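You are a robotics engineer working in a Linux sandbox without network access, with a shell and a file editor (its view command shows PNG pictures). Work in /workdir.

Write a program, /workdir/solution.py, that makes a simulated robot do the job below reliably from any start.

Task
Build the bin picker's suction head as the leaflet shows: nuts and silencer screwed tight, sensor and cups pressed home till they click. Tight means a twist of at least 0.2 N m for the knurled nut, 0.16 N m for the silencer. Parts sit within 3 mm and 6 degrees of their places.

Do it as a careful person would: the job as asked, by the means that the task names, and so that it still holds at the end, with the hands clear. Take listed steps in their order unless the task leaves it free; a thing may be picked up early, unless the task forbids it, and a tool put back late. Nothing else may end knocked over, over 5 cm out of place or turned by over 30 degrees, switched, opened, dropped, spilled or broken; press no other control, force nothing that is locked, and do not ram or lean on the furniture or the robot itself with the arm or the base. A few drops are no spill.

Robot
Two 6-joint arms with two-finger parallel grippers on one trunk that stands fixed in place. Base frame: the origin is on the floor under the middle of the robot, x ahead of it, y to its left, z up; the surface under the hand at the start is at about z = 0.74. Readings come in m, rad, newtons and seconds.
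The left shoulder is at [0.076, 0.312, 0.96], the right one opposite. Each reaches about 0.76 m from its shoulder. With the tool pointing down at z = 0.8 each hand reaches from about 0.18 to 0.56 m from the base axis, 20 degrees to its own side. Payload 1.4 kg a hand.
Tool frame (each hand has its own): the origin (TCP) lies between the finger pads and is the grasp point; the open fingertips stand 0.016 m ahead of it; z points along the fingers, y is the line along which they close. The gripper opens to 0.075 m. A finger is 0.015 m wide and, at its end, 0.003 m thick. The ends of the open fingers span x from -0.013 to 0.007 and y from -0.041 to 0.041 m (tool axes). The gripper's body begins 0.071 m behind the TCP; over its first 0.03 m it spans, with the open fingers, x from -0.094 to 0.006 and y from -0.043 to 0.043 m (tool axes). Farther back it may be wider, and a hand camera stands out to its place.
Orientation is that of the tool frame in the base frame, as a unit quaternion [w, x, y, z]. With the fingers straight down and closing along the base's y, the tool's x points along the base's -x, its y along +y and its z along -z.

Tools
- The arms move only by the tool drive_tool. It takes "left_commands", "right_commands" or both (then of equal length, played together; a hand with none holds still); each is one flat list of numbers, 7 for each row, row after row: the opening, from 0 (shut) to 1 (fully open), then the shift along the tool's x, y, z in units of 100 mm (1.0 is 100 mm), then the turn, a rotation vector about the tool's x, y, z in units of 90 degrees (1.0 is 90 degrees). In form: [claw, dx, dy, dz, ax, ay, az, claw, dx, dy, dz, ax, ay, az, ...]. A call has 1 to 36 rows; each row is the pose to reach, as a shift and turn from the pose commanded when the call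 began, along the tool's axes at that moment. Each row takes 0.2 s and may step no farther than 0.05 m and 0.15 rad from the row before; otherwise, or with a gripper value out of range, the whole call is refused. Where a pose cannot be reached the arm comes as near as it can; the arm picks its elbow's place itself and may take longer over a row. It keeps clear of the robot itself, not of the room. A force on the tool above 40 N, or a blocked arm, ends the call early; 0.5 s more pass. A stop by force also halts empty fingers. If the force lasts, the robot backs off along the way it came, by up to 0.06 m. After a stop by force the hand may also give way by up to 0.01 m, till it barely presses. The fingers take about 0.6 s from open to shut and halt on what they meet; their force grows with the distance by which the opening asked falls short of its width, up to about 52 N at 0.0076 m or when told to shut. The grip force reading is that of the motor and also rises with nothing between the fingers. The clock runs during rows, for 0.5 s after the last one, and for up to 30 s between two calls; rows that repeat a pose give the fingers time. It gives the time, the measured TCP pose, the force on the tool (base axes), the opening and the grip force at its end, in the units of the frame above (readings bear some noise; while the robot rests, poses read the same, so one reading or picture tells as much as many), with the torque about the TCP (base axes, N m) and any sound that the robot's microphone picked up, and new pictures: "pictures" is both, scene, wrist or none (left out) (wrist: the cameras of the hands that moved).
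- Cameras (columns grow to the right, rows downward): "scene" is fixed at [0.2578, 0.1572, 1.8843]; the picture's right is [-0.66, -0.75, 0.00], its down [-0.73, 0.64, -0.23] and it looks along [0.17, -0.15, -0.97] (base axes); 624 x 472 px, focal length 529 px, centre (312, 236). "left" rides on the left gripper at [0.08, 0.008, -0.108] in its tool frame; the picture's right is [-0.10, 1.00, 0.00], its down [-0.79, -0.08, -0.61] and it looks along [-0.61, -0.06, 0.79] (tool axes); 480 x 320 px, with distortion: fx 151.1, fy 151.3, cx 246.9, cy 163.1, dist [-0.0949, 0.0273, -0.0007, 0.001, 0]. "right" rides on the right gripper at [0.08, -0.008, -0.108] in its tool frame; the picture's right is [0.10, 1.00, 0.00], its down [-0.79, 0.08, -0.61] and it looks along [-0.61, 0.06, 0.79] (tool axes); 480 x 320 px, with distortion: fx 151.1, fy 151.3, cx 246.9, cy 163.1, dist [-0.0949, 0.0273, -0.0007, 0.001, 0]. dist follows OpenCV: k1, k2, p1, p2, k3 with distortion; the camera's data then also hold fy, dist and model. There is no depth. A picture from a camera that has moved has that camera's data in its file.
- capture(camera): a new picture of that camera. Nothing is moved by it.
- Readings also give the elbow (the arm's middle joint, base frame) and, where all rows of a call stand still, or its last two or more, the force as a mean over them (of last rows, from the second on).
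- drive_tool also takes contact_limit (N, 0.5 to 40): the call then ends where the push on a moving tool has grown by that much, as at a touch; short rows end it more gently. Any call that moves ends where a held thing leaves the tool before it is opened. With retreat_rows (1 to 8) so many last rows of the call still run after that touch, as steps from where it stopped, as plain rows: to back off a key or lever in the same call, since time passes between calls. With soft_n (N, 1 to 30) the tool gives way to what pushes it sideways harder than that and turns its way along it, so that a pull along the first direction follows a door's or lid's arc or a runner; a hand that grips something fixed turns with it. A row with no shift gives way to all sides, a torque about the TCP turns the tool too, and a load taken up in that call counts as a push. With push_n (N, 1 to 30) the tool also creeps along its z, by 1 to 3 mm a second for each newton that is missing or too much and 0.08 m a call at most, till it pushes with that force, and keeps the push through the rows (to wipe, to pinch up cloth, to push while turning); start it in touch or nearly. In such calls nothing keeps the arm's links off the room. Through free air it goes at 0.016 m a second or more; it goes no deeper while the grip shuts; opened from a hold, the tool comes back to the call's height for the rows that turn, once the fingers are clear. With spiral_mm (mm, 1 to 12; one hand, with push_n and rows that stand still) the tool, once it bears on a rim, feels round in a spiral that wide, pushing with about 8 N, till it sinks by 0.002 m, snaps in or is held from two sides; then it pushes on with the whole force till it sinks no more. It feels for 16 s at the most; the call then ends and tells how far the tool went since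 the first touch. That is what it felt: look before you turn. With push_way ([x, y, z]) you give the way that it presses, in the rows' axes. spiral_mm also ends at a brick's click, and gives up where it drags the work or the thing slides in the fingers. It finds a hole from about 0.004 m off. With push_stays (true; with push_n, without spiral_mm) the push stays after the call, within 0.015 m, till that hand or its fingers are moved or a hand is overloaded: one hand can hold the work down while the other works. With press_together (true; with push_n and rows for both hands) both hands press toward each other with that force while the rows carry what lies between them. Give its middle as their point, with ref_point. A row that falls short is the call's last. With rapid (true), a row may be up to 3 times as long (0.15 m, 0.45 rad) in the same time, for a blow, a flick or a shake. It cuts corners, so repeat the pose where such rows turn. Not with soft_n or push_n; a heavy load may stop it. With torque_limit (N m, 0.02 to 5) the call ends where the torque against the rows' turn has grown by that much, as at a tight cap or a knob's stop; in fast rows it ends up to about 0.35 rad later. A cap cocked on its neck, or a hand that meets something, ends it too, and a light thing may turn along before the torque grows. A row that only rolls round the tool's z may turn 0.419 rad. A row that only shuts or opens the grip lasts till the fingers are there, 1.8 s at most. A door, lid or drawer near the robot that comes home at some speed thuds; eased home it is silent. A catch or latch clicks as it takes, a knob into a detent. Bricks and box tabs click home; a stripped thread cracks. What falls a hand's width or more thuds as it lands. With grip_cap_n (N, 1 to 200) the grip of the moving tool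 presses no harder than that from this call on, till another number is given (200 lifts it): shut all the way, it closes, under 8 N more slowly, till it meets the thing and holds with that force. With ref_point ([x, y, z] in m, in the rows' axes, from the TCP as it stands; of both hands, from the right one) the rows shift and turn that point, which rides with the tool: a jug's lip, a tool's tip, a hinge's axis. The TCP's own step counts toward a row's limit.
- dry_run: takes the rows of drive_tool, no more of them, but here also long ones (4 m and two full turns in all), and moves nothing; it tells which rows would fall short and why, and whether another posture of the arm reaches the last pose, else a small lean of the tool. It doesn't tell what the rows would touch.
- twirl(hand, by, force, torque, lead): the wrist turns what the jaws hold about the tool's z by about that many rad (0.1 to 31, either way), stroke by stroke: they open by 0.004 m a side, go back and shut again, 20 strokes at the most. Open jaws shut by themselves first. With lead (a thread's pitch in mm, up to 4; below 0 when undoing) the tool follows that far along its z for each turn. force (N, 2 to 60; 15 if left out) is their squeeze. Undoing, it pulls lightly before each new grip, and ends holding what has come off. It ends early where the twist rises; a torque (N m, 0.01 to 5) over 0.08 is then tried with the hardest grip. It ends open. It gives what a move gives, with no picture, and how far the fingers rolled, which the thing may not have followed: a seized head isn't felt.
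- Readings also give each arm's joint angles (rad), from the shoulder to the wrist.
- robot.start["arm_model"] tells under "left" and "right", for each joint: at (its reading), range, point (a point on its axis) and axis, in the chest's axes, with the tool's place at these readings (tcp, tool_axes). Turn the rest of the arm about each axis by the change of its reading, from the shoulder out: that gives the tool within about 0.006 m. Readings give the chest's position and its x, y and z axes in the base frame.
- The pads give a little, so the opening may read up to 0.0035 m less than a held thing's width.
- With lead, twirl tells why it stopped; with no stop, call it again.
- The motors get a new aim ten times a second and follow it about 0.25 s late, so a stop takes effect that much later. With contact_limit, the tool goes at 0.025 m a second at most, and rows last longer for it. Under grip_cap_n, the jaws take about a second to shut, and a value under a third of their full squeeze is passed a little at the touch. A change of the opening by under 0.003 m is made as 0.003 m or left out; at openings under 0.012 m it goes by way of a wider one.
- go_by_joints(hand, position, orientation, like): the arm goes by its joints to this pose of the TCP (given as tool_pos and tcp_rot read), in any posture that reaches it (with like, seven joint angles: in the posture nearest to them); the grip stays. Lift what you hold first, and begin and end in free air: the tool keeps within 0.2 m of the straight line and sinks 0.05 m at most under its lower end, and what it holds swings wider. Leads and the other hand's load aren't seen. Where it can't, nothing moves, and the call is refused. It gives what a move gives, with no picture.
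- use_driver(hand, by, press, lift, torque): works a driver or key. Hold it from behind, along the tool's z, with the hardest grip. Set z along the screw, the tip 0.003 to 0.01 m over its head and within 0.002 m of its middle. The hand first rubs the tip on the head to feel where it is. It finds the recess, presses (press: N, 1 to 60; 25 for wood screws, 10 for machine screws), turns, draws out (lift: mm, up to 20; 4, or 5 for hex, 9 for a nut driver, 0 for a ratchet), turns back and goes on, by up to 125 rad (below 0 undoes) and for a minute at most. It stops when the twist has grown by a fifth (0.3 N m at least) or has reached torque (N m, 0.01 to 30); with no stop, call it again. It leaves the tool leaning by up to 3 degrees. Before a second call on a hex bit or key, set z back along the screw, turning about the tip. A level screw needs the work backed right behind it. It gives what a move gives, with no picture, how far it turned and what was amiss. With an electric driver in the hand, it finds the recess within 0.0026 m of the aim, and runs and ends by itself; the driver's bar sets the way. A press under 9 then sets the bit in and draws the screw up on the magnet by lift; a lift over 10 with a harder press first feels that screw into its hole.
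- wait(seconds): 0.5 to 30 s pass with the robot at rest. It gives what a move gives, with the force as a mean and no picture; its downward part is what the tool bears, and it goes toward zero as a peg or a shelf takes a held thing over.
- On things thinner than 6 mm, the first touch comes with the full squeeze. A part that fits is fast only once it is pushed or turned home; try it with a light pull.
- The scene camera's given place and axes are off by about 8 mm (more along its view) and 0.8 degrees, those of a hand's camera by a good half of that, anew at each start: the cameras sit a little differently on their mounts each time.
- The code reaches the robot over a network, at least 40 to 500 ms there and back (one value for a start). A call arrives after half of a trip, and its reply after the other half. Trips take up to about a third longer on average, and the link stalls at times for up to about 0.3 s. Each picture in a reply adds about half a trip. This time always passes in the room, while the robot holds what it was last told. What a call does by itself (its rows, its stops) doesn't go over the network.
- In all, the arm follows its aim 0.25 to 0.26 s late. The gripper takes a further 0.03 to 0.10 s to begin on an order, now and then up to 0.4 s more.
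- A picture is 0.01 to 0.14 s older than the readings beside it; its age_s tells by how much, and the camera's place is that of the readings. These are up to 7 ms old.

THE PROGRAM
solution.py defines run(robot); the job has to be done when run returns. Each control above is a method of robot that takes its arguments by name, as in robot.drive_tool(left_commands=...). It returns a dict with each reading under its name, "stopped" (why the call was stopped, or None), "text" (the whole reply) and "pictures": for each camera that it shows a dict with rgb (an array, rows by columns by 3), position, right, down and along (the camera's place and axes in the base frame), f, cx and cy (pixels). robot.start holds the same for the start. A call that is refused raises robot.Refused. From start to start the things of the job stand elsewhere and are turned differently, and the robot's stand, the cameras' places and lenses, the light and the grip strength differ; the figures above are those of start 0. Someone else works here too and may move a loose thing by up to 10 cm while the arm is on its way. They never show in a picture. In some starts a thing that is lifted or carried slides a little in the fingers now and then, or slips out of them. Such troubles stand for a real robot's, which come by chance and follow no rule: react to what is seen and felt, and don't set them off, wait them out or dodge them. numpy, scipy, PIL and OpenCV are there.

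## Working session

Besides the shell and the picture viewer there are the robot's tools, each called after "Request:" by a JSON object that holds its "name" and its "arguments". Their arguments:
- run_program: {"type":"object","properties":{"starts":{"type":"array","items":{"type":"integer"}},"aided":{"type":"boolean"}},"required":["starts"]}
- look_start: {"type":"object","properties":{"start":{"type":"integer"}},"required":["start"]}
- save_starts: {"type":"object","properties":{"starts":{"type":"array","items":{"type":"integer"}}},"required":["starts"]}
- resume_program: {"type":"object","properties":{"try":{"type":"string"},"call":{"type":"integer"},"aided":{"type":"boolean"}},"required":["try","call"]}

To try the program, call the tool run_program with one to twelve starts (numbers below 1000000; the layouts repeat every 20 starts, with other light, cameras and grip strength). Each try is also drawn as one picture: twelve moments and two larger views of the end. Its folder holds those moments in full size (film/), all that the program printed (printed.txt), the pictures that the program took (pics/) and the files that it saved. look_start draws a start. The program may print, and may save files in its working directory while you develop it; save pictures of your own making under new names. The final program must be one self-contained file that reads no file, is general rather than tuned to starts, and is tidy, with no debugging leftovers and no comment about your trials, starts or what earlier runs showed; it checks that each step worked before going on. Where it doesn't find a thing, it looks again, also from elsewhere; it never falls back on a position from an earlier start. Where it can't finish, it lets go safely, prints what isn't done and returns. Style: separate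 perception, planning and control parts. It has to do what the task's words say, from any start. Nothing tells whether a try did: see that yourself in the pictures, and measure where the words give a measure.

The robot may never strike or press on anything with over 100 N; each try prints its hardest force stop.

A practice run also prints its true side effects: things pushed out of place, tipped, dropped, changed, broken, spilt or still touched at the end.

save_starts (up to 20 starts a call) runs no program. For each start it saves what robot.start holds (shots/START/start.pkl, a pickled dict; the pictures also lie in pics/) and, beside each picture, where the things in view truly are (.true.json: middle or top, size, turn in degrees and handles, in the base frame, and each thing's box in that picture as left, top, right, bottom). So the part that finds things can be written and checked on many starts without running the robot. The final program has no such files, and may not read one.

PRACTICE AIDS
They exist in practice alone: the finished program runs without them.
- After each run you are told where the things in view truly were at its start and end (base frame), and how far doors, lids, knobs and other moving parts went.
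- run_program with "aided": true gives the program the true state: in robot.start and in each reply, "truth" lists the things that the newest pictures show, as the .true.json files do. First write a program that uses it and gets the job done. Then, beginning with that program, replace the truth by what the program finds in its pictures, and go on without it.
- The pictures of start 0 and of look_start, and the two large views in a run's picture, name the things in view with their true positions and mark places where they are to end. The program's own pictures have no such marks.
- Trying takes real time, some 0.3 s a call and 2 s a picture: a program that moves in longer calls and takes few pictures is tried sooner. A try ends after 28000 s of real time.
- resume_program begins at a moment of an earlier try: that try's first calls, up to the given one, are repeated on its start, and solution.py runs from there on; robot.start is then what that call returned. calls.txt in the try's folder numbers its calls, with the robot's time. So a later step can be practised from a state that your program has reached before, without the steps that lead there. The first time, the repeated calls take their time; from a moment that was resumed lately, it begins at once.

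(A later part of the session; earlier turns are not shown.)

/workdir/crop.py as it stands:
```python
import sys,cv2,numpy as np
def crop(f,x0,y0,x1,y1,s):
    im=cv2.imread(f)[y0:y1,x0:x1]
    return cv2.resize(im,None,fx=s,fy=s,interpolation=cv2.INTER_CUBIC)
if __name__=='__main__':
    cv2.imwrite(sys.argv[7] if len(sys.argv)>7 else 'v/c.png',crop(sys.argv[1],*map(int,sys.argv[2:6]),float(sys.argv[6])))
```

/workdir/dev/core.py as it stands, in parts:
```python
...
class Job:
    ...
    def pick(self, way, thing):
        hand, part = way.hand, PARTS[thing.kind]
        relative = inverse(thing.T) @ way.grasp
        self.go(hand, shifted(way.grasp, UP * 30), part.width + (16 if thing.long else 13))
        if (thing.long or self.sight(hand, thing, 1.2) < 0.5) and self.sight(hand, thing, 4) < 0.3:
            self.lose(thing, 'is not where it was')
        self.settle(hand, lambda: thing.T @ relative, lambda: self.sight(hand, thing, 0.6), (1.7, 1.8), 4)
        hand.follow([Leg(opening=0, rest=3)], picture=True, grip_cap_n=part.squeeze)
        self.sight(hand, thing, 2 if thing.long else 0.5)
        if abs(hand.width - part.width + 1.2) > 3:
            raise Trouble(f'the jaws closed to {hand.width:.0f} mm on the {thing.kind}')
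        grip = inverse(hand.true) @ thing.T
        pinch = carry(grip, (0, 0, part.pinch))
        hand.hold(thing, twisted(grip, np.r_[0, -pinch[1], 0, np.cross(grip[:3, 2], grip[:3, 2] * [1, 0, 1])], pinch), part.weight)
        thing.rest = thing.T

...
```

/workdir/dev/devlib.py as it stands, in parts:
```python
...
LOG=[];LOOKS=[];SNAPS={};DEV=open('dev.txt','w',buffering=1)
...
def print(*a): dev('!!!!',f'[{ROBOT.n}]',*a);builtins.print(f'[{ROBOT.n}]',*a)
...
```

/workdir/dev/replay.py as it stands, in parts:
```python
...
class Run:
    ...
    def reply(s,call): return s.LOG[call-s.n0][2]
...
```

```bash
cd /workdir && sed -n '/call 287/,$p' runs/019_start16/dev.txt | cut -c1-230 | head -90; cat dev/crop.py dev/j1.py
```

```text
######## fit ('small cup', -20) call 287 t=1121 cpu=62 real=1220
---- pick small cup [529.6 241.0 746.0] l c=2.9 ln=48 h=-7>[-30]
[288] r move w=26.6 F=[0.1 -0.3 0.2] Mz=-0.04 off=[2.3 -0.4 1.3] [0.0 -0.1 -0.2]
[289] l move q=0.98 sur=[1.0 0.2 1.6] small cup:1.00 w=40.3 F=[-0.3 0.3 1.1] Mz=-0.09 off=[-0.5 -0.9 -1.1] [-0.4 0.2 -0.3] TRUE=[526 242 763] 0/-90 e-t=[-0.2 0.1 0.0]
[290] l settle q=0.97 sur=[-0.2 -0.1 -0.2] small cup:0.86 w=40.3 F=[-0.4 0.7 1.3] Mz=-0.03 off=[-2.0 -0.6 -2.5] [0.2 0.6 0.0] TRUE=[526 242 763] 0/-90 e-t=[-0.2 0.2 0.0]
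[291] l settle q=1.00 sur=[-0.1 -0.6 -0.1] small cup:0.78 w=40.3 F=[-0.4 -0.5 -0.1] Mz=0.00 off=[0.2 -1.3 -0.7] [0.0 0.2 -0.0] TRUE=[526 242 763] 0/-90 e-t=[-0.2 0.4 0.0]
[292] l pick q=1.00 sur=[-0.1 0.2 -0.2] small cup:0.75 w=25.2 F=[0.1 -0.2 -0.4] Mz=-0.01 TRUE=[526 241 763] 2/-91 e-t=[-0.1 1.5 0.3]
[293] l move q=0.83 sur=[-0.3 0.5 0.7]  w=25.6 F=[-2.9 1.7 -0.7] Mz=0.02 off=[0.5 0.3 5.1] [-0.1 0.4 0.6] TRUE=[617 -19 880] 1/-113 e-t=[-1.1 -1.2 0.0]
      load q=0.50 moved=[0.0 0.0 0.2] [0.0 0.0 0.0] foot=[617.7 -21.9 863.2] rv=[-0.2 0.4 -22.3] e-t=[-1.1 -1.1 0.2]
[294] l settle q=0.95 sur=[-0.3 0.6 -0.3]  w=25.6 F=[-0.6 -0.6 0.0] Mz=0.03 off=[0.0 -0.3 -3.0] [-0.3 0.2 -0.2] TRUE=[616 -20 858] 1/-114 e-t=[-0.6 -0.9 0.0]
      load q=0.74 moved=[0.0 0.1 -0.2] [0.0 0.0 0.0] foot=[617.3 -22.7 840.8] rv=[-0.3 0.1 -23.1] e-t=[-0.5 -0.9 -0.2]
[295] l enter q=0.97 sur=[0.7 0.3 0.6]  w=25.6 F=[-0.3 0.6 1.5] Mz=-0.02 off=[0.0 -0.5 -6.7] [-0.1 0.0 -0.1] TRUE=[616 -20 846] 1/-114 e-t=[-0.5 -1.1 0.3]
      load q=0.41 moved=[0.0 0.1 -0.2] [-0.0 -0.0 -0.0] foot=[617.4 -22.8 829.1] rv=[-0.1 -0.0 -23.1] e-t=[-0.5 -1.0 0.1]
[296] l press_home w=25.6 F=[-2.3 1.5 3.8] Mz=-0.05 off=[0.5 -0.9 0.7] [-0.2 0.0 -0.2]
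[297] l press_home w=25.6 F=[-0.9 0.4 13.6] Mz=0.01 off=[1.5 -0.5 2.0] [-0.5 -0.6 0.5] STOP stopped in row 14 (left hand): the arm was blocked; the commanded pose is now the measured one
      TEXT ['stops so far: 1', 'stopped in row 14 (left hand): the arm was blocked; the commanded pose is now the measured one']
!!!! [297] Trying again, as the left arm was stopped: stopped in row 14 (left hand): the arm was blocked; the commanded pose is now the measured one.
######## recover (None,) call 297 t=1155 cpu=65 real=1255
[298] l recover w=25.6 F=[-0.4 -0.1 -2.4] Mz=0.04 off=[-2.5 1.0 -7.6] [0.7 1.1 -0.2]
      TEXT ['stops so far: 1']
      TEXT ['stops so far: 1']
[299] l move q=0.89 sur=[0.2 0.7 -0.8]  w=25.6 F=[-1.0 0.7 0.8] Mz=0.00 off=[-5.6 5.1 -6.4] [0.5 0.8 -0.7] TRUE=[392   7 767] 3/-114 e-t=[-0.1 -1.4 -1.5]
      load q=0.59 moved=[0.0 0.0 0.4] [-0.0 -0.0 0.0] foot=[393.8 5.4 748.9] rv=[0.4 0.9 -23.3] e-t=[-0.1 -1.4 -1.1]
[300] l set_down w=25.6 F=[-0.5 0.0 1.7] Mz=-0.05 off=[2.3 -1.8 2.9] [0.1 -0.2 0.2]
      TEXT ['stops so far: 1']
      TEXT ['stops so far: 1']
[301] l release q=0.97 sur=[0.4 0.4 0.6] small cup:0.80 w=45.4 F=[-0.2 0.6 -1.9] Mz=-0.02 off=[1.7 -0.6 4.4] [0.2 0.2 0.1] TRUE=[400   2 757] 0/-113 e-t=[0.5 -1.3 0.0]
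######## fit ('small cup', -20) call 301 t=1166 cpu=65 real=1266
---- pick small cup [402.5 0.3 740.0] r c=2.5 ln=45 h=41>[26]
[302] l move w=45.4 F=[-2.3 -0.6 -1.1] Mz=0.07 off=[0.5 0.6 2.4] [0.3 -0.0 0.1]
      TEXT ['stops so far: 1']
      TEXT ['stops so far: 1']
[303] r move q=0.94 sur=[0.1 -0.8 1.5] small cup:0.71 w=39.6 F=[1.6 2.1 1.1] Mz=-0.05 off=[3.6 -2.8 1.5] [-0.3 0.7 -0.0] TRUE=[400   2 757] 0/-113 e-t=[0.6 -0.5 0.4]
      TEXT ['stops so far: 1']
[304] r settle q=0.99 sur=[1.3 -0.4 -1.9] small cup:0.67 w=39.6 F=[0.2 -0.4 1.1] Mz=0.00 off=[2.6 -2.2 -3.8] [-0.2 -0.4 -0.1] TRUE=[400   2 757] 0/-113 e-t=[0.2 -0.3 -0.4]
      TEXT ['stops so far: 1']
[305] r settle q=0.93 sur=[-0.4 0.1 -0.6] small cup:0.64 w=39.6 F=[0.0 -0.9 -1.1] Mz=-0.01 off=[1.7 -0.2 -0.0] [-0.3 -0.2 -0.1] TRUE=[400   2 757] 0/-113 e-t=[0.0 -0.2 -0.6]
      TEXT ['stops so far: 1']
[306] r settle q=0.97 sur=[0.3 -0.3 -0.0] small cup:0.67 w=39.6 F=[4.1 2.3 -2.8] Mz=0.08 off=[2.6 0.4 0.9] [-0.1 -0.3 -0.1] TRUE=[400   2 757] 0/-113 e-t=[-0.0 -0.2 -0.2]
      TEXT ['stops so far: 1']
[307] r settle q=0.97 sur=[-0.1 0.0 -0.1] small cup:0.67 w=39.6 F=[3.7 2.4 -2.4] Mz=0.08 off=[1.1 0.2 0.2] [-0.2 0.2 -0.0] TRUE=[400   2 757] 0/-113 e-t=[0.0 -0.2 -0.3]
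      TEXT ['stops so far: 1']
[308] r pick q=0.99 sur=[-0.6 0.6 0.0] small cup:0.35 w=17.6 F=[0.3 -0.0 0.1] Mz=-0.02 TRUE=[400   2 757] 0/-113 e-t=[0.0 -0.2 0.0]
!!!! [308] Trying again, as the jaws closed to 18 mm on the small cup.
######## recover (None,) call 308 t=1188 cpu=67 real=1282
      TEXT ['stops so far: 1']
######## fit ('small cup', -20) call 309 t=1191 cpu=67 real=1284
---- pick small cup [402.1 1.4 740.0] r c=2.5 ln=45 h=41>[26]
      TEXT ['stops so far: 1']
[310] r move q=0.95 sur=[-0.2 -0.1 1.2] small cup:0.56 w=39.6 F=[-0.8 0.1 1.0] Mz=-0.01 off=[1.1 -0.7 -0.1] [-0.3 0.1 0.0] TRUE=[401   2 757] 0/-113 e-t=[-0.7 0.5 0.3]
      TEXT ['stops so far: 1']
[311] r settle q=0.97 sur=[0.4 0.0 0.1] small cup:0.69 w=39.6 F=[0.8 0.9 1.1] Mz=0.01 off=[0.7 -0.6 -1.7] [-0.2 -0.2 -0.2] TRUE=[401   2 757] 0/-113 e-t=[-0.8 0.5 -0.4]
      TEXT ['stops so far: 1']
[312] r pick q=1.00 sur=[-0.2 -0.0 -0.2] small cup:0.26 w=17.6 F=[-0.7 -0.9 1.3] Mz=0.01 TRUE=[401   3 757] 0/-113 e-t=[-0.8 -0.5 0.0]
!!!! [312] Trying again, as the jaws closed to 18 mm on the small cup.
######## recover (None,) call 312 t=1200 cpu=69 real=1292
      TEXT ['stops so far: 1']
######## fit ('small cup', -20) call 313 t=1204 cpu=69 real=1294
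---- pick small cup [402.3 2.1 740.0] r c=2.5 ln=45 h=41>[26]
      TEXT ['stops so far: 1']
[314] r move q=0.97 sur=[-0.2 -0.2 0.5] small cup:0.56 w=39.6 F=[-0.4 0.2 0.3] Mz=-0.01 off=[1.1 -0.3 -0.2] [-0.2 -0.2 -0.1] TRUE=[402   3 757] 0/-113 e-t=[-1.3 -0.0 0.4]
      TEXT ['stops so far: 1']
[315] r settle q=0.94 sur=[0.0 0.1 -0.2] small cup:0.67 w=39.6 F=[-0.8 -0.3 1.3] Mz=0.01 off=[-0.2 -1.5 -1.9] [-0.6 0.1 -0.1] TRUE=[402   3 757] 0/-113 e-t=[-1.1 -0.1 -0.2]
      TEXT ['stops so far: 1']
[316] r settle q=0.96 sur=[-0.4 0.2 -0.6] small cup:0.69 w=39.6 F=[-0.3 0.5 -0.1] Mz=-0.05 off=[1.3 0.7 -0.4] [-0.0 -0.3 -0.1] TRUE=[402   3 757] 0/-113 e-t=[-1.0 -0.1 -0.4]
      TEXT ['stops so far: 1']
[317] r pick q=0.96 sur=[0.0 0.6 -0.1] small cup:0.39 w=17.6 F=[0.6 0.3 -0.1] Mz=0.00 TRUE=[402   3 757] 1/-113 e-t=[-1.0 -0.1 0.0]
!!!! [317] Trying again, as the jaws closed to 18 mm on the small cup.
!!!! [317] Stopped, as the jaws closed to 18 mm on the small cup. Not done: [('small cup', -20), ('small cup', 20), ('large cup', -60), ('large cup', 60)].
######## end call 317 t=1215 cpu=70 real=1303
from replay import *
def crops(run,calls,size=56,scale=6,both=True,cols=4):
    ims=[]
    for c in calls:
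        rec=run.rec(c);b,h,l=run.scene(rec);v=h.view((0,)*6);v.riders=v.riders[:1];t=h.load or next(iter(l))
        p=v.project(carry(t.T,[(0,0,t.height/2)]))[0][0];x,y=int(479-p[0]),int(319-p[1]);x=min(max(x,size//2),480-size//2);y=min(max(y,size//2),320-size//2)
        box=(x-size//2,y-size//2,x+size//2,y+size//2)
        for things in ([[],b.things] if both else [b.things]):
            im=overlay(v,things,scale,box);cv2.putText(im,str(c),(3,14),0,0.5,(0,255,255),1);ims.append(im)
    grid(ims,cols)
if __name__=='__main__': crops(Run(sys.argv[1]),map(int,sys.argv[3:]),int(sys.argv[2]),330//int(sys.argv[2]))
from replay import *
from scipy.spatial.transform import Rotation as R
def rd(p,s):
    w,x,y,z=p[s+'_tcp_rot'];return pose(np.array(p[s+'_tool_pos'])*1e3,R.from_quat([x,y,z,w]).as_matrix())
def joints(arm,T):
    ax,pt,_=arm.solve(T);out=np.cross(ax[1],UP)
    ang=lambda v:np.arctan2(v@out,v[2])
    a,b,c=ang(pt[2]-pt[1]),ang(pt[3]-pt[2]),ang(pt[4]-pt[3])
    return np.array([arm.azimuth(T),a,b-a,wrap(c-b),np.arcsin(T[:3,2]@ax[1])])
def go(run,c0,c1,side='left'):
    r=Run(run);cmd=rd(r.reply(c0),side);arm=Arm(r.reply(r.n0) if 'arm_model' in r.reply(r.n0) else Run('019_start16').reply(0),side);print(run)
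    for c in range(c0+1,c1+1):
        rows=np.array(r.LOG[c-r.n0][1][side+'_commands']).reshape(-1,7);p=r.reply(c)
        k=int(p['stopped'].split('row ')[1].split()[0])-1 if p['stopped'] else len(rows)-1
        meas=rd(r.reply(c-1) if p['stopped'] else p,side)
        for kk in ([k-1,k] if p['stopped'] else [k]):
            T=cmd@pose(rows[kk,1:4]*100,rot(rows[kk,4:]*90*DEG))
            print(c,kk+1,len(rows),(joints(arm,T)-joints(arm,meas)).round(3).tolist(),p.get(side+'_mean force',p[side+'_wrist_force']),'STOP' if p['stopped'] else '',p.get('heard'))
        cmd=T
if __name__=='__main__':
    for s,c0,c1 in((4,280,284),(7,292,299),(16,293,297)): go(f'019_start{s}',c0,c1)
```

```bash
cd /workdir && sed -n '/fit (.sensor/,$p' runs/018_start3/dev.txt | cut -c1-200 | head -150
```

```text
######## fit ('sensor', -160) call 246 t=958 cpu=41 real=908
---- pick sensor [475.5 -349.5 744.0] r c=0.7 ln=24 h=-7>[21]
[247] l move w=40.6 F=[-0.8 -0.4 -1.0] Mz=0.02 off=[0.4 -0.4 -1.9] [0.0 -0.2 0.3]
[248] r move q=0.80 sur=[0.1 3.4 0.5] sensor:0.85 w=31.2 F=[0.4 -0.9 0.2] Mz=-0.02 off=[-0.7 5.0 -0.0] [1.1 -0.1 0.1] TRUE=[ 476 -348  766] 0/-90 e-t=[-1.2 -1.7 0.2]
[249] r settle q=0.95 sur=[-0.9 2.1 0.9] sensor:0.71 w=31.2 F=[-0.2 1.0 0.1] Mz=-0.01 off=[-1.9 2.2 0.3] [-0.3 -0.5 -0.4] TRUE=[ 476 -348  766] 0/-90 e-t=[-1.4 -1.0 0.0]
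[250] r settle q=0.97 sur=[-0.8 0.4 0.2] sensor:0.79 w=31.2 F=[-6.1 1.9 1.0] Mz=-0.05 off=[-1.0 1.3 0.6] [-0.1 0.1 -0.0] TRUE=[ 476 -348  766] 0/-90 e-t=[-1.3 -0.5 0.1]
[251] r pick q=0.96 sur=[0.8 -0.1 -0.2] sensor:0.58 w=16.8 F=[-0.1 0.5 0.2] Mz=-0.01 TRUE=[ 476 -348  766] 1/-90 e-t=[-1.1 -0.2 0.3]
[252] r move q=0.73 sur=[0.7 1.7 0.7]  w=16.8 F=[-2.6 -1.3 -0.4] Mz=0.01 off=[0.1 0.1 1.3] [-0.1 -0.1 -0.2] TRUE=[ 565 -111  848] 2/-63 e-t=[0.7 0.5 -0.5]
      load q=0.58 moved=[0.0 0.0 0.3] [0.0 -0.0 0.0] foot=[566.7 -109.9 825.7] rv=[-0.1 -0.1 26.9] e-t=[0.7 0.5 -0.2]
[253] r settle q=0.65 sur=[-0.0 -0.2 0.5]  w=16.8 F=[-3.3 -1.6 0.4] Mz=-0.03 off=[-0.3 -0.1 -1.6] [-0.3 0.3 -0.0] TRUE=[ 565 -111  831] 2/-63 e-t=[0.0 0.3 -0.4]
      load q=0.50 moved=[-0.0 0.0 -0.1] [0.0 -0.0 0.0] foot=[565.9 -110.2 808.3] rv=[-0.2 0.4 27.0] e-t=[0.0 0.3 -0.5]
[254] r enter q=0.73 sur=[0.2 -0.1 0.1]  w=16.8 F=[-1.9 -0.3 0.5] Mz=-0.01 off=[-0.1 -0.1 -5.0] [-0.1 0.2 0.3] TRUE=[ 565 -110  819] 1/-62 e-t=[0.3 -0.6 0.1]
      load q=0.58 moved=[-0.0 0.0 0.1] [0.0 -0.0 -0.0] foot=[566.2 -110.0 797.0] rv=[0.0 0.3 27.3] e-t=[0.3 -0.6 0.2]
[255] r press_home w=16.8 F=[5.5 2.0 6.4] Mz=0.00 off=[0.5 0.3 -0.1] [-0.1 0.0 0.2]
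[256] r press_home w=16.8 F=[-1.5 -0.4 12.3] Mz=0.02 off=[-0.9 -0.1 -2.8] [-0.3 0.1 -0.0]
[257] r press_home w=16.8 F=[-2.2 -1.0 17.1] Mz=-0.04 off=[-1.6 -0.6 -5.2] [-0.3 0.6 -0.3]
      TEXT ['heard: snap']
[258] r release q=0.68 sur=[-0.3 -0.3 -1.1] sensor:0.83 w=26.5 F=[12.2 5.1 -0.1] Mz=0.01 off=[1.7 0.5 0.9] [-0.0 0.2 0.0] TRUE=[ 566 -110  810] 0/-62 e-t=[-0.5 -0.5 0.3]
######## fit ('small cup', -20) call 258 t=991 cpu=42 real=939
---- pick small cup [479.4 293.6 746.0] l c=1.3 ln=33 h=-1>[-28]
[259] r move w=26.5 F=[-1.1 0.8 -0.8] Mz=0.00 off=[-0.2 1.5 0.7] [-0.2 0.2 0.1]
[260] l move q=0.94 sur=[0.0 -0.3 0.7] small cup:0.94 w=40.6 F=[2.7 0.6 1.1] Mz=0.00 off=[-0.6 -0.8 -1.3] [-0.1 0.4 -0.3] TRUE=[476 292 763] 0/-90 e-t=[-0.2 0.6 -0.0]
[261] l settle q=0.99 sur=[0.6 0.2 -0.4] small cup:0.44 w=40.6 F=[0.1 0.1 1.2] Mz=-0.02 off=[0.2 -0.3 -0.5] [-0.2 0.3 0.4] TRUE=[476 292 763] 0/-90 e-t=[-0.4 0.8 -0.0]
[262] l pick q=0.97 sur=[-0.2 -0.2 0.3] small cup:0.56 w=25.4 F=[1.4 0.2 0.9] Mz=0.03 TRUE=[476 292 763] 1/-90 e-t=[-0.6 0.7 -0.2]
[263] l move q=0.65 sur=[0.1 -0.8 0.5]  w=25.7 F=[-7.3 3.6 -1.2] Mz=0.01 off=[-0.1 -2.7 4.7] [-0.2 0.2 0.3] TRUE=[565  28 880] 1/-117 e-t=[0.4 -1.3 -0.3]
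      load q=0.54 moved=[0.0 -0.0 0.7] [-0.0 -0.0 0.0] foot=[567.1 27.2 863.4] rv=[-0.2 0.1 -27.3] e-t=[0.4 -1.3 0.4]
[264] l settle q=0.74 sur=[0.5 0.0 0.1]  w=25.7 F=[-1.8 2.2 -0.9] Mz=0.01 off=[-0.3 0.4 -1.4] [0.2 0.5 0.3] TRUE=[565  31 859] 1/-117 e-t=[-0.0 -1.0 0.5]
      load q=0.46 moved=[0.0 0.0 0.2] [-0.0 -0.0 0.0] foot=[566.7 30.7 842.7] rv=[0.0 0.5 -27.2] e-t=[0.0 -1.0 0.7]
[265] l enter q=0.66 sur=[0.5 -0.0 0.1]  w=25.7 F=[-3.0 0.8 0.9] Mz=0.02 off=[-0.1 -0.6 -4.2] [-0.1 0.5 -0.2] TRUE=[565  30 848] 1/-118 e-t=[0.2 -1.1 0.7]
      load q=0.54 moved=[0.0 0.1 -0.4] [-0.0 -0.0 -0.0] foot=[566.9 29.5 831.3] rv=[-0.3 0.5 -27.7] e-t=[0.3 -1.1 0.3]
[266] l press_home w=25.7 F=[4.9 -2.4 4.7] Mz=-0.03 off=[-0.2 -0.7 1.4] [-0.2 0.2 -0.2]
[267] l press_home w=25.7 F=[-2.8 1.5 12.5] Mz=0.01 off=[-1.2 0.0 -1.3] [0.0 0.2 -0.1]
[268] l press_home w=25.7 F=[-3.4 1.6 17.5] Mz=-0.01 off=[-2.6 1.0 -3.9] [0.2 0.9 -0.0]
      TEXT ['heard: snap']
[269] l release q=0.75 sur=[0.1 0.7 -0.4] small cup:0.51 w=35.5 F=[-0.6 -0.1 -2.4] Mz=-0.01 off=[1.1 0.5 -2.4] [0.1 0.4 0.1] TRUE=[565  30 845] 0/-118 e-t=[0.4 -0.6 0.9]
######## fit ('small cup', 20) call 269 t=1028 cpu=45 real=983
---- pick small cup [480.3 418.4 746.0] l c=1.2 ln=30 h=16>[-34]
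[270] l move q=1.00 sur=[0.4 0.1 1.2] small cup:0.88 w=39.8 F=[-0.3 -0.7 1.4] Mz=-0.02 off=[0.5 -0.3 1.0] [-0.3 -0.6 -0.0] TRUE=[476 416 763] 0/-90 e-t=[-0.7 0.9 -0.1]
[271] l settle q=1.00 sur=[0.4 -1.4 -0.5] small cup:0.71 w=39.8 F=[0.0 0.6 1.5] Mz=-0.01 off=[-0.4 -3.0 -0.9] [-0.3 -0.2 -0.0] TRUE=[476 416 763] 0/-90 e-t=[-0.6 0.8 0.0]
[272] l settle q=0.99 sur=[-0.2 -0.8 -0.1] small cup:0.74 w=39.8 F=[-0.9 -0.9 0.4] Mz=0.02 off=[0.7 -0.8 0.9] [0.0 -0.2 -0.1] TRUE=[476 416 763] 0/-90 e-t=[-0.7 0.7 0.1]
[273] l pick q=1.00 sur=[0.4 0.2 -0.1] small cup:0.92 w=25.4 F=[-0.3 -0.4 0.3] Mz=0.03 TRUE=[476 416 763] 1/-91 e-t=[-0.7 0.5 0.1]
[274] l move q=0.68 sur=[-0.5 -1.1 -0.0]  w=25.4 F=[3.1 -1.9 0.5] Mz=-0.01 off=[0.1 -2.0 3.8] [0.1 0.0 -0.0] TRUE=[565  68 879] 1/-141 e-t=[0.6 -0.5 -0.2]
      load q=0.48 moved=[0.1 0.1 1.3] [-0.0 -0.0 0.0] foot=[567.7 68.2 863.1] rv=[0.0 0.0 -50.0] e-t=[0.7 -0.4 1.1]
[275] l settle q=0.65 sur=[0.1 1.5 0.8]  w=25.4 F=[10.3 -4.5 1.5] Mz=-0.02 off=[1.1 1.5 3.6] [0.0 -0.2 0.2] TRUE=[567  72 862] 1/-141 e-t=[-0.3 -0.9 2.6]
      load q=0.56 moved=[0.0 0.0 -0.1] [-0.0 -0.0 0.0] foot=[568.8 71.7 847.5] rv=[0.1 -0.2 -49.8] e-t=[-0.3 -0.9 2.5]
[276] l settle q=0.69 sur=[0.6 0.8 -0.1]  w=25.4 F=[-7.7 3.3 -1.5] Mz=0.02 off=[1.1 0.6 0.8] [-0.2 -0.1 0.1] TRUE=[566  71 860] 1/-141 e-t=[0.6 -1.0 1.8]
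      load q=0.60 moved=[0.0 0.0 0.2] [-0.0 -0.0 -0.0] foot=[568.7 70.5 845.0] rv=[-0.2 -0.2 -49.9] e-t=[0.7 -1.0 2.0]
[277] l enter q=0.70 sur=[0.0 -0.3 -0.2]  w=25.4 F=[4.4 -2.6 4.1] Mz=0.00 off=[1.4 0.2 3.3] [-0.1 -0.1 0.2] TRUE=[567  70 855] 1/-141 e-t=[-0.1 -0.3 1.3]
      load q=0.64 moved=[0.0 0.0 -0.9] [-0.0 -0.0 -0.0] foot=[569.0 70.3 838.4] rv=[-0.0 -0.2 -49.8] e-t=[-0.0 -0.3 0.4]
[278] l enter w=25.4 F=[-2.8 1.3 -1.9] Mz=0.00 off=[1.5 0.5 -0.8] [0.1 0.1 -0.1]
[279] l settle q=0.63 sur=[-0.4 -0.0 -0.6]  w=25.4 F=[3.7 -1.5 0.5] Mz=-0.01 off=[1.3 0.1 -1.9] [-0.1 0.0 0.2] TRUE=[567  70 859] 1/-141 e-t=[-0.2 -0.4 0.1]
      load q=0.56 moved=[0.1 0.0 0.6] [-0.0 -0.0 0.0] foot=[568.8 70.1 842.7] rv=[-0.1 -0.0 -49.8] e-t=[-0.2 -0.4 0.7]
[280] l settle q=0.65 sur=[0.0 -0.2 0.2]  w=25.4 F=[3.1 -0.2 0.5] Mz=0.00 off=[0.7 0.7 -1.8] [0.1 0.1 -0.2] TRUE=[566  71 858] 1/-141 e-t=[0.2 -0.7 1.2]
      load q=0.60 moved=[0.0 -0.0 0.2] [-0.0 -0.0 0.0] foot=[568.1 70.9 842.4] rv=[0.1 0.2 -50.2] e-t=[0.2 -0.7 1.4]
[281] l enter q=0.63 sur=[-0.1 -0.6 0.2]  w=25.4 F=[0.1 -0.1 1.4] Mz=-0.04 off=[-0.5 -0.2 -5.5] [0.0 0.2 -0.2] TRUE=[565  70 846] 1/-141 e-t=[-0.1 -0.7 1.5]
      load q=0.71 moved=[-0.0 0.0 0.5] [0.0 0.0 -0.0] foot=[566.9 69.9 831.0] rv=[-0.1 0.2 -50.2] e-t=[-0.1 -0.7 2.0]
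[282] l press_home w=25.4 F=[1.4 -0.7 4.9] Mz=0.00 off=[-0.6 0.2 2.4] [-0.2 -0.2 0.1]
[283] l press_home w=25.4 F=[-3.4 1.9 13.5] Mz=0.00 off=[-1.5 -0.3 -0.1] [-0.1 0.5 -0.2]
[284] l press_home w=25.4 F=[-2.4 1.0 18.9] Mz=0.01 off=[-2.1 0.5 -2.1] [-0.0 0.5 -0.0]
      TEXT ['heard: snap']
[285] l release q=0.67 sur=[-0.0 0.4 -0.5] small cup:0.62 w=35.5 F=[4.8 -2.0 0.8] Mz=-0.01 off=[1.0 0.9 0.4] [-0.1 0.0 0.0] TRUE=[565  70 845] 0/-141 e-t=[0.2 -0.9 -1.3]
######## fit ('large cup', -60) call 285 t=1074 cpu=53 real=1045
---- pick large cup [479.6 355.9 746.0] l c=2.1 ln=39 h=8>[-51]
[286] l move q=1.00 sur=[-0.4 0.6 -0.5] large cup:0.91 w=49.5 F=[-0.2 0.7 1.4] Mz=0.01 off=[-1.0 1.1 -2.1] [-0.3 -0.4 0.1] TRUE=[476 354 763] 0/-90 e-t=[-0.8 0.5 -0.2]
[287] l settle q=0.98 sur=[0.2 0.2 0.1] large cup:0.82 w=49.5 F=[1.4 0.5 0.3] Mz=-0.02 off=[-1.0 0.1 -0.2] [-0.0 0.4 -0.1] TRUE=[476 354 763] 0/-90 e-t=[-1.0 0.6 -0.1]
[288] l pick q=0.96 sur=[-0.1 -0.3 -0.3] large cup:0.92 w=34.3 F=[-0.9 0.1 1.0] Mz=0.04 TRUE=[476 354 763] 0/-89 e-t=[-1.0 0.5 -0.3]
[289] l move q=0.84 sur=[-0.2 -1.1 -0.2]  w=34.3 F=[-0.4 0.1 0.2] Mz=0.01 off=[1.0 -1.3 1.8] [0.4 0.1 0.3] TRUE=[566 -11 877] 1/-148 e-t=[0.5 -0.6 -0.3]
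      load q=0.64 moved=[-0.0 -0.1 -0.5] [0.0 0.0 0.0] foot=[567.9 -10.9 859.3] rv=[0.3 0.3 -58.4] e-t=[0.4 -0.6 -0.7]
[290] l settle q=0.78 sur=[0.2 -0.1 -0.3]  w=34.3 F=[1.5 -0.4 -0.2] Mz=0.02 off=[0.6 1.4 -1.8] [0.1 0.3 0.1] TRUE=[566  -8 860] 0/-148 e-t=[-0.1 -1.0 -0.8]
      load q=0.60 moved=[-0.0 -0.0 -0.1] [0.0 0.0 -0.0] foot=[567.4 -8.5 842.1] rv=[-0.1 0.4 -58.6] e-t=[-0.1 -1.1 -0.9]
[291] l settle q=0.75 sur=[0.5 1.3 -0.1]  w=34.3 F=[2.7 -2.0 0.2] Mz=-0.02 off=[0.8 1.5 -1.9] [-0.0 -0.0 0.0] TRUE=[566  -8 860] 1/-148 e-t=[0.3 -1.0 -0.9]
      load q=0.68 moved=[0.0 -0.0 -0.0] [-0.0 -0.0 -0.0] foot=[567.9 -8.5 842.1] rv=[-0.0 -0.1 -58.7] e-t=[0.3 -1.0 -0.9]
[292] l enter q=0.74 sur=[0.9 0.4 1.1]  w=34.3 F=[0.1 0.9 2.2] Mz=-0.02 off=[0.6 0.9 1.1] [-0.2 -0.1 0.1] TRUE=[566  -9 855] 1/-148 e-t=[0.1 -0.6 -0.8]
      load q=0.80 moved=[0.0 -0.0 0.0] [0.0 0.0 -0.0] foot=[567.8 -9.1 837.2] rv=[-0.1 -0.2 -58.6] e-t=[0.2 -0.7 -0.8]
[293] l enter w=34.3 F=[-6.2 1.7 -1.7] Mz=0.02 off=[0.6 -1.0 1.8] [-0.1 0.1 -0.1]
[294] l settle q=0.82 sur=[0.1 0.3 -0.3]  w=34.3 F=[0.2 0.0 0.9] Mz=0.01 off=[1.7 0.0 3.2] [0.0 -0.2 0.0] TRUE=[567 -10 865] 1/-148 e-t=[0.3 -0.5 -0.7]
      load q=0.68 moved=[-0.0 -0.0 -0.0] [0.0 0.0 0.0] foot=[568.9 -9.9 847.3] rv=[0.1 -0.2 -58.7] e-t=[0.3 -0.5 -0.7]
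[295] l settle q=0.79 sur=[-0.1 -0.1 0.0]  w=34.3 F=[0.3 -0.2 0.7] Mz=-0.03 off=[1.6 -0.1 1.6] [0.0 -0.2 0.1] TRUE=[567 -10 863] 1/-148 e-t=[0.2 -0.5 -0.4]
      load q=0.64 moved=[-0.0 -0.0 -0.1] [-0.0 -0.0 -0.0] foot=[568.8 -10.0 845.5] rv=[0.1 -0.2 -58.6] e-t=[0.2 -0.6 -0.5]
[296] l enter q=0.75 sur=[-0.6 -0.8 -0.2]  w=34.3 F=[7.9 -3.9 2.5] Mz=-0.02 off=[-0.7 -0.1 -7.2] [0.2 0.2 -0.1] TRUE=[565 -10 846] 0/-148 e-t=[-0.2 -0.5 -0.2]
      load q=0.64 moved=[0.0 -0.0 -0.0] [-0.0 -0.0 0.0] foot=[566.3 -9.9 828.8] rv=[0.1 0.3 -58.8] e-t=[-0.2 -0.5 -0.2]
[297] l press_home w=34.3 F=[-0.6 -0.2 4.8] Mz=-0.02 off=[0.2 0.2 0.1] [0.1 0.2 0.1]
[298] l press_home w=34.3 F=[-2.2 1.6 12.9] Mz=-0.02 off=[-1.6 -0.3 -2.9] [0.0 0.7 0.1]
[299] l press_home w=34.3 F=[-3.0 1.4 18.0] Mz=-0.01 off=[-3.0 1.2 -5.5] [0.3 1.1 -0.2]
      TEXT ['heard: snap']
[300] l release q=0.79 sur=[0.3 0.3 -0.2] large cup:0.75 w=44.5 F=[1.2 0.0 -0.6] Mz=-0.03 off=[1.2 0.1 0.2] [-0.3 0.1 -0.1] TRUE=[565 -10 845] 0/-149 e-t=[0.4 -0.7 -0.6]
######## fit ('large cup', 60) call 300 t=1117 cpu=56 real=1103
---- pick large cup [480.7 480.3 746.0] l c=1.3 ln=27 h=23>[-41]
[301] l move q=1.00 sur=[-0.5 0.1 1.2] large cup:0.97 w=49.1 F=[0.2 -0.2 0.4] Mz=-0.04 off=[-0.3 0.8 -0.3] [-0.4 0.3 0.2] TRUE=[476 478 763] 0/-90 e-t=[-0.4 0.4 -0.0]
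[302] l settle q=0.99 sur=[-0.2 -1.0 0.8] large cup:0.90 w=49.1 F=[-0.5 -0.2 0.6] Mz=-0.03 off=[0.9 -2.0 1.2] [0.2 0.2 -0.2] TRUE=[476 478 763] 0/-90 e-t=[-0.2 0.3 -0.0]
[303] l settle q=1.00 sur=[0.5 -0.9 -0.2] large cup:0.90 w=49.1 F=[-1.0 -1.2 0.3] Mz=-0.01 off=[2.1 -2.3 0.2] [-0.2 0.1 -0.5] TRUE=[476 478 763] 0/-90 e-t=[0.1 0.4 0.0]
[304] l settle q=1.00 sur=[-0.5 0.0 -0.1] large cup:0.90 w=49.1 F=[1.8 0.5 -1.0] Mz=0.00 off=[1.2 -0.1 -0.4] [0.3 0.0 0.0] TRUE=[476 478 763] 0/-90 e-t=[-0.1 0.0 -0.1]
[305] l pick q=1.00 sur=[0.9 1.1 -1.2] large cup:0.73 w=34.3 F=[-0.1 0.0 0.1] Mz=-0.07 TRUE=[477 478 764] 0/-90 e-t=[-0.8 0.4 -0.7]
[306] l move q=0.71 sur=[-0.7 -1.4 -0.2]  w=34.3 F=[-0.5 -0.1 1.5] Mz=0.05 off=[0.6 -1.9 3.9] [-0.3 -0.6 0.2] TRUE=[566 108 881] 1/-154 e-t=[0.4 -0.5 -2.0]
      load q=0.83 moved=[0.0 -0.1 1.1] [-0.0 -0.0 0.0] foot=[568.8 107.9 863.1] rv=[0.1 -0.7 -63.7] e-t=[0.4 -0.6 -0.9]
[307] l settle q=0.76 sur=[0.0 0.5 -0.4]  w=34.3 F=[-2.8 0.3 -0.4] Mz=0.05 off=[-0.4 1.3 -4.6] [0.2 -0.1 0.2] TRUE=[565 112 857] 0/-154 e-t=[0.2 -1.1 -0.6]
      load q=0.83 moved=[0.0 -0.0 -0.2] [-0.0 -0.0 0.0] foot=[567.5 111.5 839.1] rv=[0.3 0.0 -63.7] e-t=[0.2 -1.1 -0.9]
[308] l settle q=0.77 sur=[0.3 0.6 0.1]  w=34.3 F=[-2.2 0.6 0.3] Mz=0.04 off=[0.5 0.5 0.9] [0.3 0.3 -0.1] TRUE=[566 111 863] 0/-154 e-t=[-0.2 -0.9 -1.1]
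      load q=0.70 moved=[0.0 -0.0 0.2] [-0.0 -0.0 0.0] foot=[568.0 110.7 845.1] rv=[0.1 0.4 -64.0] e-t=[-0.2 -0.9 -0.9]
[309] l enter q=0.69 sur=[0.3 0.7 0.3]  w=34.3 F=[-8.3 4.3 0.3] Mz=0.02 off=[-0.1 -0.3 -7.0] [0.1 0.3 0.0] TRUE=[565 110 847] 1/-154 e-t=[0.2 -0.8 -1.0]
      load q=0.70 moved=[0.1 -0.0 0.3] [-0.0 -0.0 0.0] foot=[567.5 109.8 829.3] rv=[-0.1 0.3 -63.9] e-t=[0.3 -0.8 -0.7]
[310] l press_home w=34.3 F=[-1.1 0.3 3.6] Mz=-0.02 off=[-0.2 0.3 0.5] [0.0 -0.1 -0.0]
[311] l press_home w=34.3 F=[-4.5 1.9 12.1] Mz=0.00 off=[-0.8 0.4 -1.6] [0.2 0.5 -0.1]
[312] l press_home w=34.3 F=[-2.0 0.3 17.6] Mz=0.00 off=[-1.3 1.4 -3.4] [0.5 0.6 0.1]
      TEXT ['heard: snap']
[313] l release q=0.69 sur=[0.1 -0.7 -0.7] large cup:0.93 w=44.5 F=[0.7 -1.2 -0.6] Mz=0.05 off=[3.2 -1.2 2.1] [-0.1 0.3 -0.3] TRUE=[565 110 845] 0/-154 e-t=[0.4 -0.8 -0.7]
[314] l move w=44.5 F=[-0.2 1.1 0.4] Mz=-0.02 off=[1.7 2.2 0.3] [0.2 -0.0 0.0]
######## end call 314 t=1156 cpu=58 real=1156
```

```bash
cd /workdir/dev && python3 crop.py 019_start16 80 307 308 292 312 && cat replay.py
```

```text
import sys,glob,pickle,cv2,numpy as np,types
sys.path.insert(0,'/workdir/dev')
from core import *
np.set_printoptions(suppress=True,linewidth=220,formatter={"float":lambda x:f"{x:.1f}"},legacy="1.25")
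class Run:
    def __init__(s,d):
        s.d=d if d.startswith('/') else '/workdir/runs/'+d
        s.LOG,s.LOOKS=pickle.load(open(s.d+'/log.pkl','rb'))[:2]
        s.n0=s.LOG[0][1].get('n0',0);s.files={}
        for cam in('left','right','scene'):
            fs=sorted(glob.glob(f'{s.d}/pics/*_{cam}.png'),key=lambda f:int(f.split('/')[-1].split('_')[0]))
            cs=[i+s.n0 for i,l in enumerate(s.LOG) if cam in l[2].get('pictures',{})]
            for c,f in zip(cs[::-1],fs[::-1]): s.files[c,cam]=f
    def reply(s,call): return s.LOG[call-s.n0][2]
    def picture(s,call,cam):
        return dict(s.reply(call)['pictures'][cam],rgb=cv2.imread(s.files[call,cam])[...,::-1].copy())
    def rec(s,call): return [r for r in s.LOOKS if r['call']==call][-1]
    def scene(s,r,key='true'):
        b=Bench();b.things=[Thing(k,T) for k,T,h in r['things']]
        for i,(t,(k,T,h)) in enumerate(zip(b.things,r['things'])):
            t.fitted=h
            if key=='true': t.T=r['after'][i]
        h=Hand.__new__(Hand);h.side=r['side'];h.picture=s.picture(r['call'],r['side'])
        h.mount,h.gain,h.width,h.grip,h.read,h.lag=[r[k] for k in('mount','gain','width','grip','read','lag')]
        h.grip=r.get('grip2',h.grip) if key=='true' else h.grip
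        h.load=None if r['load'] is None else b.things[r['load']]
        h.drift=types.SimpleNamespace(looks=[0,0,0],learn=lambda*a:None);h.put(r.get(key,r['pred']))
        return b,h,{b.things[i]:d for i,d in r['loose'].items()}
def overlay(view,things,scale=3,box=None,others=()):
    im=np.clip(view.image,0,255).astype(np.uint8)[...,::-1]
    im=cv2.resize(im,None,fx=scale,fy=scale,interpolation=cv2.INTER_CUBIC)
    e=Edges(view,things,others);o,sh=e.seek(1.5)
    for p,a,b in zip(e.pixels,o,sh):
        cv2.circle(im,tuple(np.round((p+0.5)*scale*16-8).astype(int)),16,(0,255,0) if b>5 and abs(a)<0.8 else(255,0,255),-1,cv2.LINE_AA,4)
    if 'dist' in view.picture: im=im[::-1,::-1]
    if box: im=im[box[1]*scale:box[3]*scale,box[0]*scale:box[2]*scale]
    return np.ascontiguousarray(im)
def grid(ims,cols,out='/workdir/v/c.png'):
    ims=list(ims)
    while len(ims)%cols: ims.append(ims[0]*0)
    cv2.imwrite(out,np.vstack([np.hstack(ims[i:i+cols]) for i in range(0,len(ims),cols)]))
def show(run,calls,cols=2,scale=2,box=None,draw=True):
    ims=[]
    for c in calls:
        b,h,l=run.scene(run.rec(c));v=h.view((0,)*6)
        if h.load: v.riders=v.riders[:1]
        im=overlay(v,b.things if draw else [],scale,box);cv2.putText(im,str(c),(3,14),0,0.5,(0,255,255),1);ims.append(im)
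    grid(ims,cols)
if __name__=='__main__':
    show(Run(sys.argv[1]),[abs(int(a)) for a in sys.argv[5:]],int(sys.argv[2]),int(sys.argv[3]),eval(sys.argv[4]),not sys.argv[5].startswith('-'))
```

View /workdir/v/c.png

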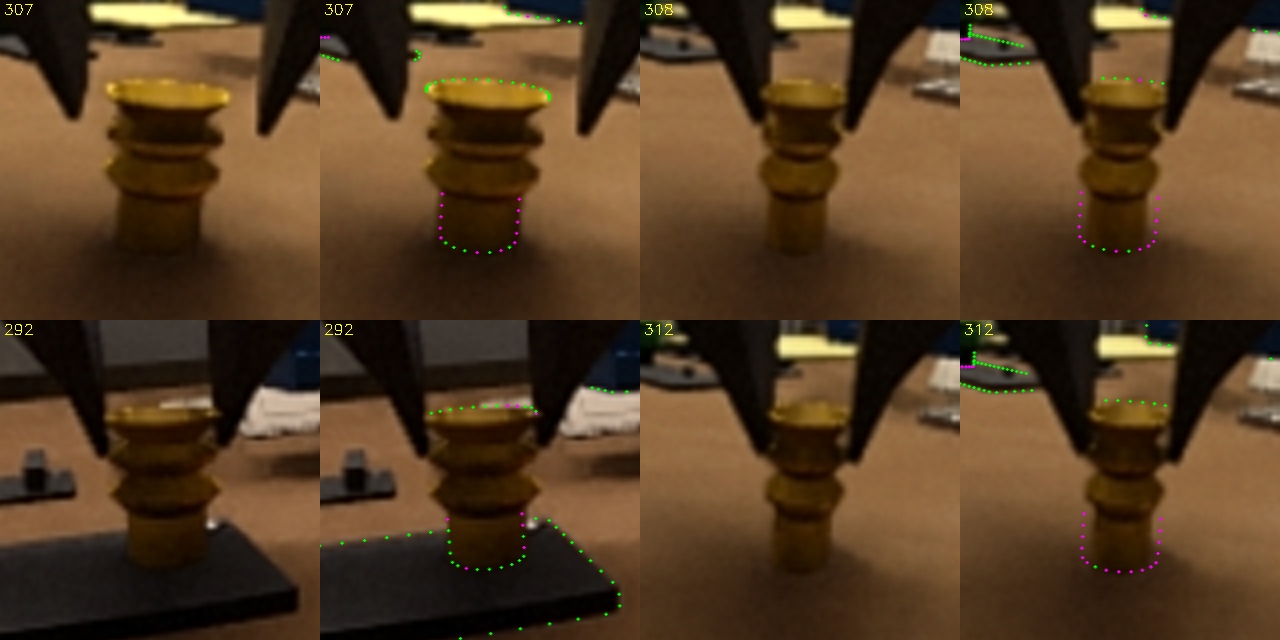

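```bash
cd /workdir/dev && cat > /tmp/a.py <<'E'
from replay import *
r=Run('019_start16')
for c in (292,293,295,297,298,300,308,312,317):
    p=r.reply(c);kw=r.LOG[c][1]
    print(c,{k:v for k,v in kw.items() if 'commands' not in k},[ (k,p[k]) for k in p if 'finger' in k or 'width' in k])
print(r.reply(308)['text'])
for t in r.reply(308)['truth']:
    if 'small' in t['name']: print(t)
for t in r.reply(307)['truth']:
    if 'small' in t['name']: print(t)
for t in r.reply(292)['truth']:
    if 'small' in t['name']: print(t)
import glob
for d in sorted(glob.glob('/workdir/runs/01[89]_*')):
    r=Run(d)
    out=[]
    for i,(n,kw,p,_) in enumerate(r.LOG):
        if 'grip_cap_n' in kw and p.get('pictures'):
            s='left' if 'left_commands' in kw else 'right'
            out.append(f"{s[0]}{kw['grip_cap_n']}:{p[s+'_width']*1e3:.1f}/{p[s+'_finger_force']:.0f}")
    print(d[-10:],*out)
E
cp /tmp/a.py a.py; python3 a.py
```

```text
292 {'pictures': 'wrist', 'grip_cap_n': 25} [('left_width', 0.0252), ('left_finger_force', 26.1), ('right_width', 0.0266), ('right_finger_force', 0.0)]
293 {'pictures': 'wrist'} [('left_width', 0.0256), ('left_finger_force', 27.1), ('right_width', 0.0266), ('right_finger_force', 0.1)]
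295 {'pictures': 'wrist'} [('left_width', 0.0256), ('left_finger_force', 27.1), ('right_width', 0.0266), ('right_finger_force', 0.1)]
297 {'pictures': 'none'} [('left_width', 0.0256), ('left_finger_force', 27.1), ('right_width', 0.0266), ('right_finger_force', 0.0)]
298 {'pictures': 'none'} [('left_width', 0.0256), ('left_finger_force', 27.0), ('right_width', 0.0266), ('right_finger_force', 0.0)]
300 {'pictures': 'none'} [('left_width', 0.0256), ('left_finger_force', 26.7), ('right_width', 0.0266), ('right_finger_force', 0.0)]
308 {'pictures': 'wrist', 'grip_cap_n': 25} [('left_width', 0.0454), ('left_finger_force', 0.1), ('right_width', 0.0176), ('right_finger_force', 23.3)]
312 {'pictures': 'wrist', 'grip_cap_n': 25} [('left_width', 0.0454), ('left_finger_force', 0.0), ('right_width', 0.0176), ('right_finger_force', 23.2)]
317 {'pictures': 'wrist', 'grip_cap_n': 25} [('left_width', 0.0454), ('left_finger_force', 0.1), ('right_width', 0.0176), ('right_finger_force', 23.9)]
time_s: 1188.2
left_tool_pos: [0.3386, 0.42, 0.9546]
left_tcp_rot: [0.132, -0.066, 0.989, 0.017]
left_wrist_force: [0.7, 0.7, -0.1]
left_mean force: [0.34, 0.22, 0.17]
left_moment: [0.01, 0.0, 0.01]
left_width: 0.0454
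left_finger_force: 0.1
left_joint angles: [-0.398, 0.044, 0.0, 1.869, 0.967, 1.518, -0.258]
left_elbow: [0.089, 0.3118, 1.224]
right_tool_pos: [0.3976, 0.0035, 0.7842]
right_tcp_rot: [0.367, -0.324, 0.863, 0.12]
right_wrist_force: [0.5, -0.7, 0.8]
right_mean force: [0.35, -0.02, 0.05]
right_moment: [0.03, 0.01, -0.02]
right_width: 0.0176
right_finger_force: 23.3
right_joint angles: [0.75, 0.559, 0.0, 2.168, -0.379, 1.623, 0.01]
right_elbow: [0.1769, -0.1909, 1.1841]
right joints allow a turn about the tool's z of: [2.094, -2.094]
chest position: [-0.0, 0.0001, 0.9601]
chest axes: [[1.0, 0.0, 0.0], [0.0, 1.0, 0.0], [0.0, 0.0, 1.0]]
stops so far: 1
{'name': 'small suction cup', 'centre': [0.526, 0.366, 0.763], 'size': [0.027, 0.027, 0.034], 'yaw': -90.0, 'tilt': 0, 'foot_top_z': [0.746, 0.78]}
{'name': 'small suction cup', 'centre': [0.4, 0.002, 0.757], 'size': [0.027, 0.027, 0.034], 'yaw': -113.0, 'tilt': 0, 'foot_top_z': [0.74, 0.774]}
{'name': 'small suction cup', 'centre': [0.526, 0.366, 0.763], 'size': [0.027, 0.027, 0.034], 'yaw': -90.0, 'tilt': 0, 'foot_top_z': [0.746, 0.78]}
{'name': 'small suction cup', 'centre': [0.4, 0.002, 0.757], 'size': [0.027, 0.027, 0.034], 'yaw': -113.0, 'tilt': 0, 'foot_top_z': [0.74, 0.774]}
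{'name': 'small suction cup', 'centre': [0.526, 0.366, 0.763], 'size': [0.027, 0.027, 0.034], 'yaw': -90.0, 'tilt': 0, 'foot_top_z': [0.746, 0.78]}
{'name': 'small suction cup', 'centre': [0.526, 0.241, 0.763], 'size': [0.027, 0.027, 0.034], 'yaw': -91.0, 'tilt': 2, 'foot_top_z': [0.746, 0.781]}
018_start0 l25:0.0/8 l25:0.0/11
018_start1 l25:11.9/22 l25:16.7/21 r25:16.7/22 r25:16.7/21 r25:16.7/21 r200:17.6/54 l200:48.1/54 l200:48.1/54 l200:48.1/54
018_start2
018_start3 l25:12.1/21 l25:16.8/21 r25:16.8/21 r25:16.8/22 r25:16.8/20 r200:17.5/53 l200:48.0/53 l25:26.1/26 l200:26.1/52 r25:26.1/26 r200:26.1/53 l25:30.8/21 l200:30.8/53 r200:16.8/53 l25:25.4/28 l25:25.4/28 l25:34.3/28 l25:34.3/29
019_start0 l25:12.0/22 l25:16.8/23 r25:16.8/24 r25:16.8/24 r25:16.6/23 r200:17.7/52 l200:48.1/52 l200:48.1/52 l25:26.2/21
019_start1 l25:11.9/21 l25:16.7/21 r25:16.7/21 r25:16.7/21 r25:16.7/21 r200:17.6/54 l200:48.1/54 l25:26.3/21
19_start16 r25:11.9/21 l25:11.9/21 r25:16.6/22 r25:16.9/24 r25:16.6/23 r25:16.9/23 r200:17.6/51 l200:47.9/51 l25:25.9/24 l200:26.3/51 r25:26.3/21 r200:26.3/50 r25:31.0/24 l25:31.0/23 l200:30.6/51 r200:16.6/51 l25:25.2/26 r25:17.6/23 r25:17.6/23 r25:17.6/24
019_start2 l25:12.1/22 l25:16.7/22 r25:16.7/22 r25:16.7/21 r25:16.7/21 r200:17.6/57 l200:48.1/57 l25:26.5/21
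019_start4 l25:11.9/21 r25:16.6/22 r25:16.9/24 r25:16.9/24 r25:16.6/24 r200:17.6/52 l200:47.9/52 l25:26.3/23 l200:25.6/52 r25:25.9/24 r200:26.3/52 l25:31.0/24 l200:30.2/52 r200:16.6/52 l25:25.9/27 l25:25.2/29 l25:34.2/28
019_start6 l25:12.1/21 l25:16.7/22 r25:16.8/22 r25:16.8/21 r25:16.7/21 r200:17.7/55 l200:48.1/54 l25:26.6/21
019_start7 l25:12.1/23 l25:16.7/22 r25:16.7/22 r25:16.7/21 r25:16.7/22 r200:17.6/59 l200:48.1/59 l25:25.9/21 l200:26.3/59 r25:26.5/22 r200:25.9/59 l25:30.8/22 l200:30.6/59 r200:16.7/59 l25:25.4/29 l25:25.4/26 l25:34.0/30 l25:34.4/29
019_start8 l25:12.0/22 l25:16.6/22 r25:16.6/22 r25:16.8/22 r25:16.6/22 r200:17.5/55 l200:48.1/55 l25:26.7/21
```

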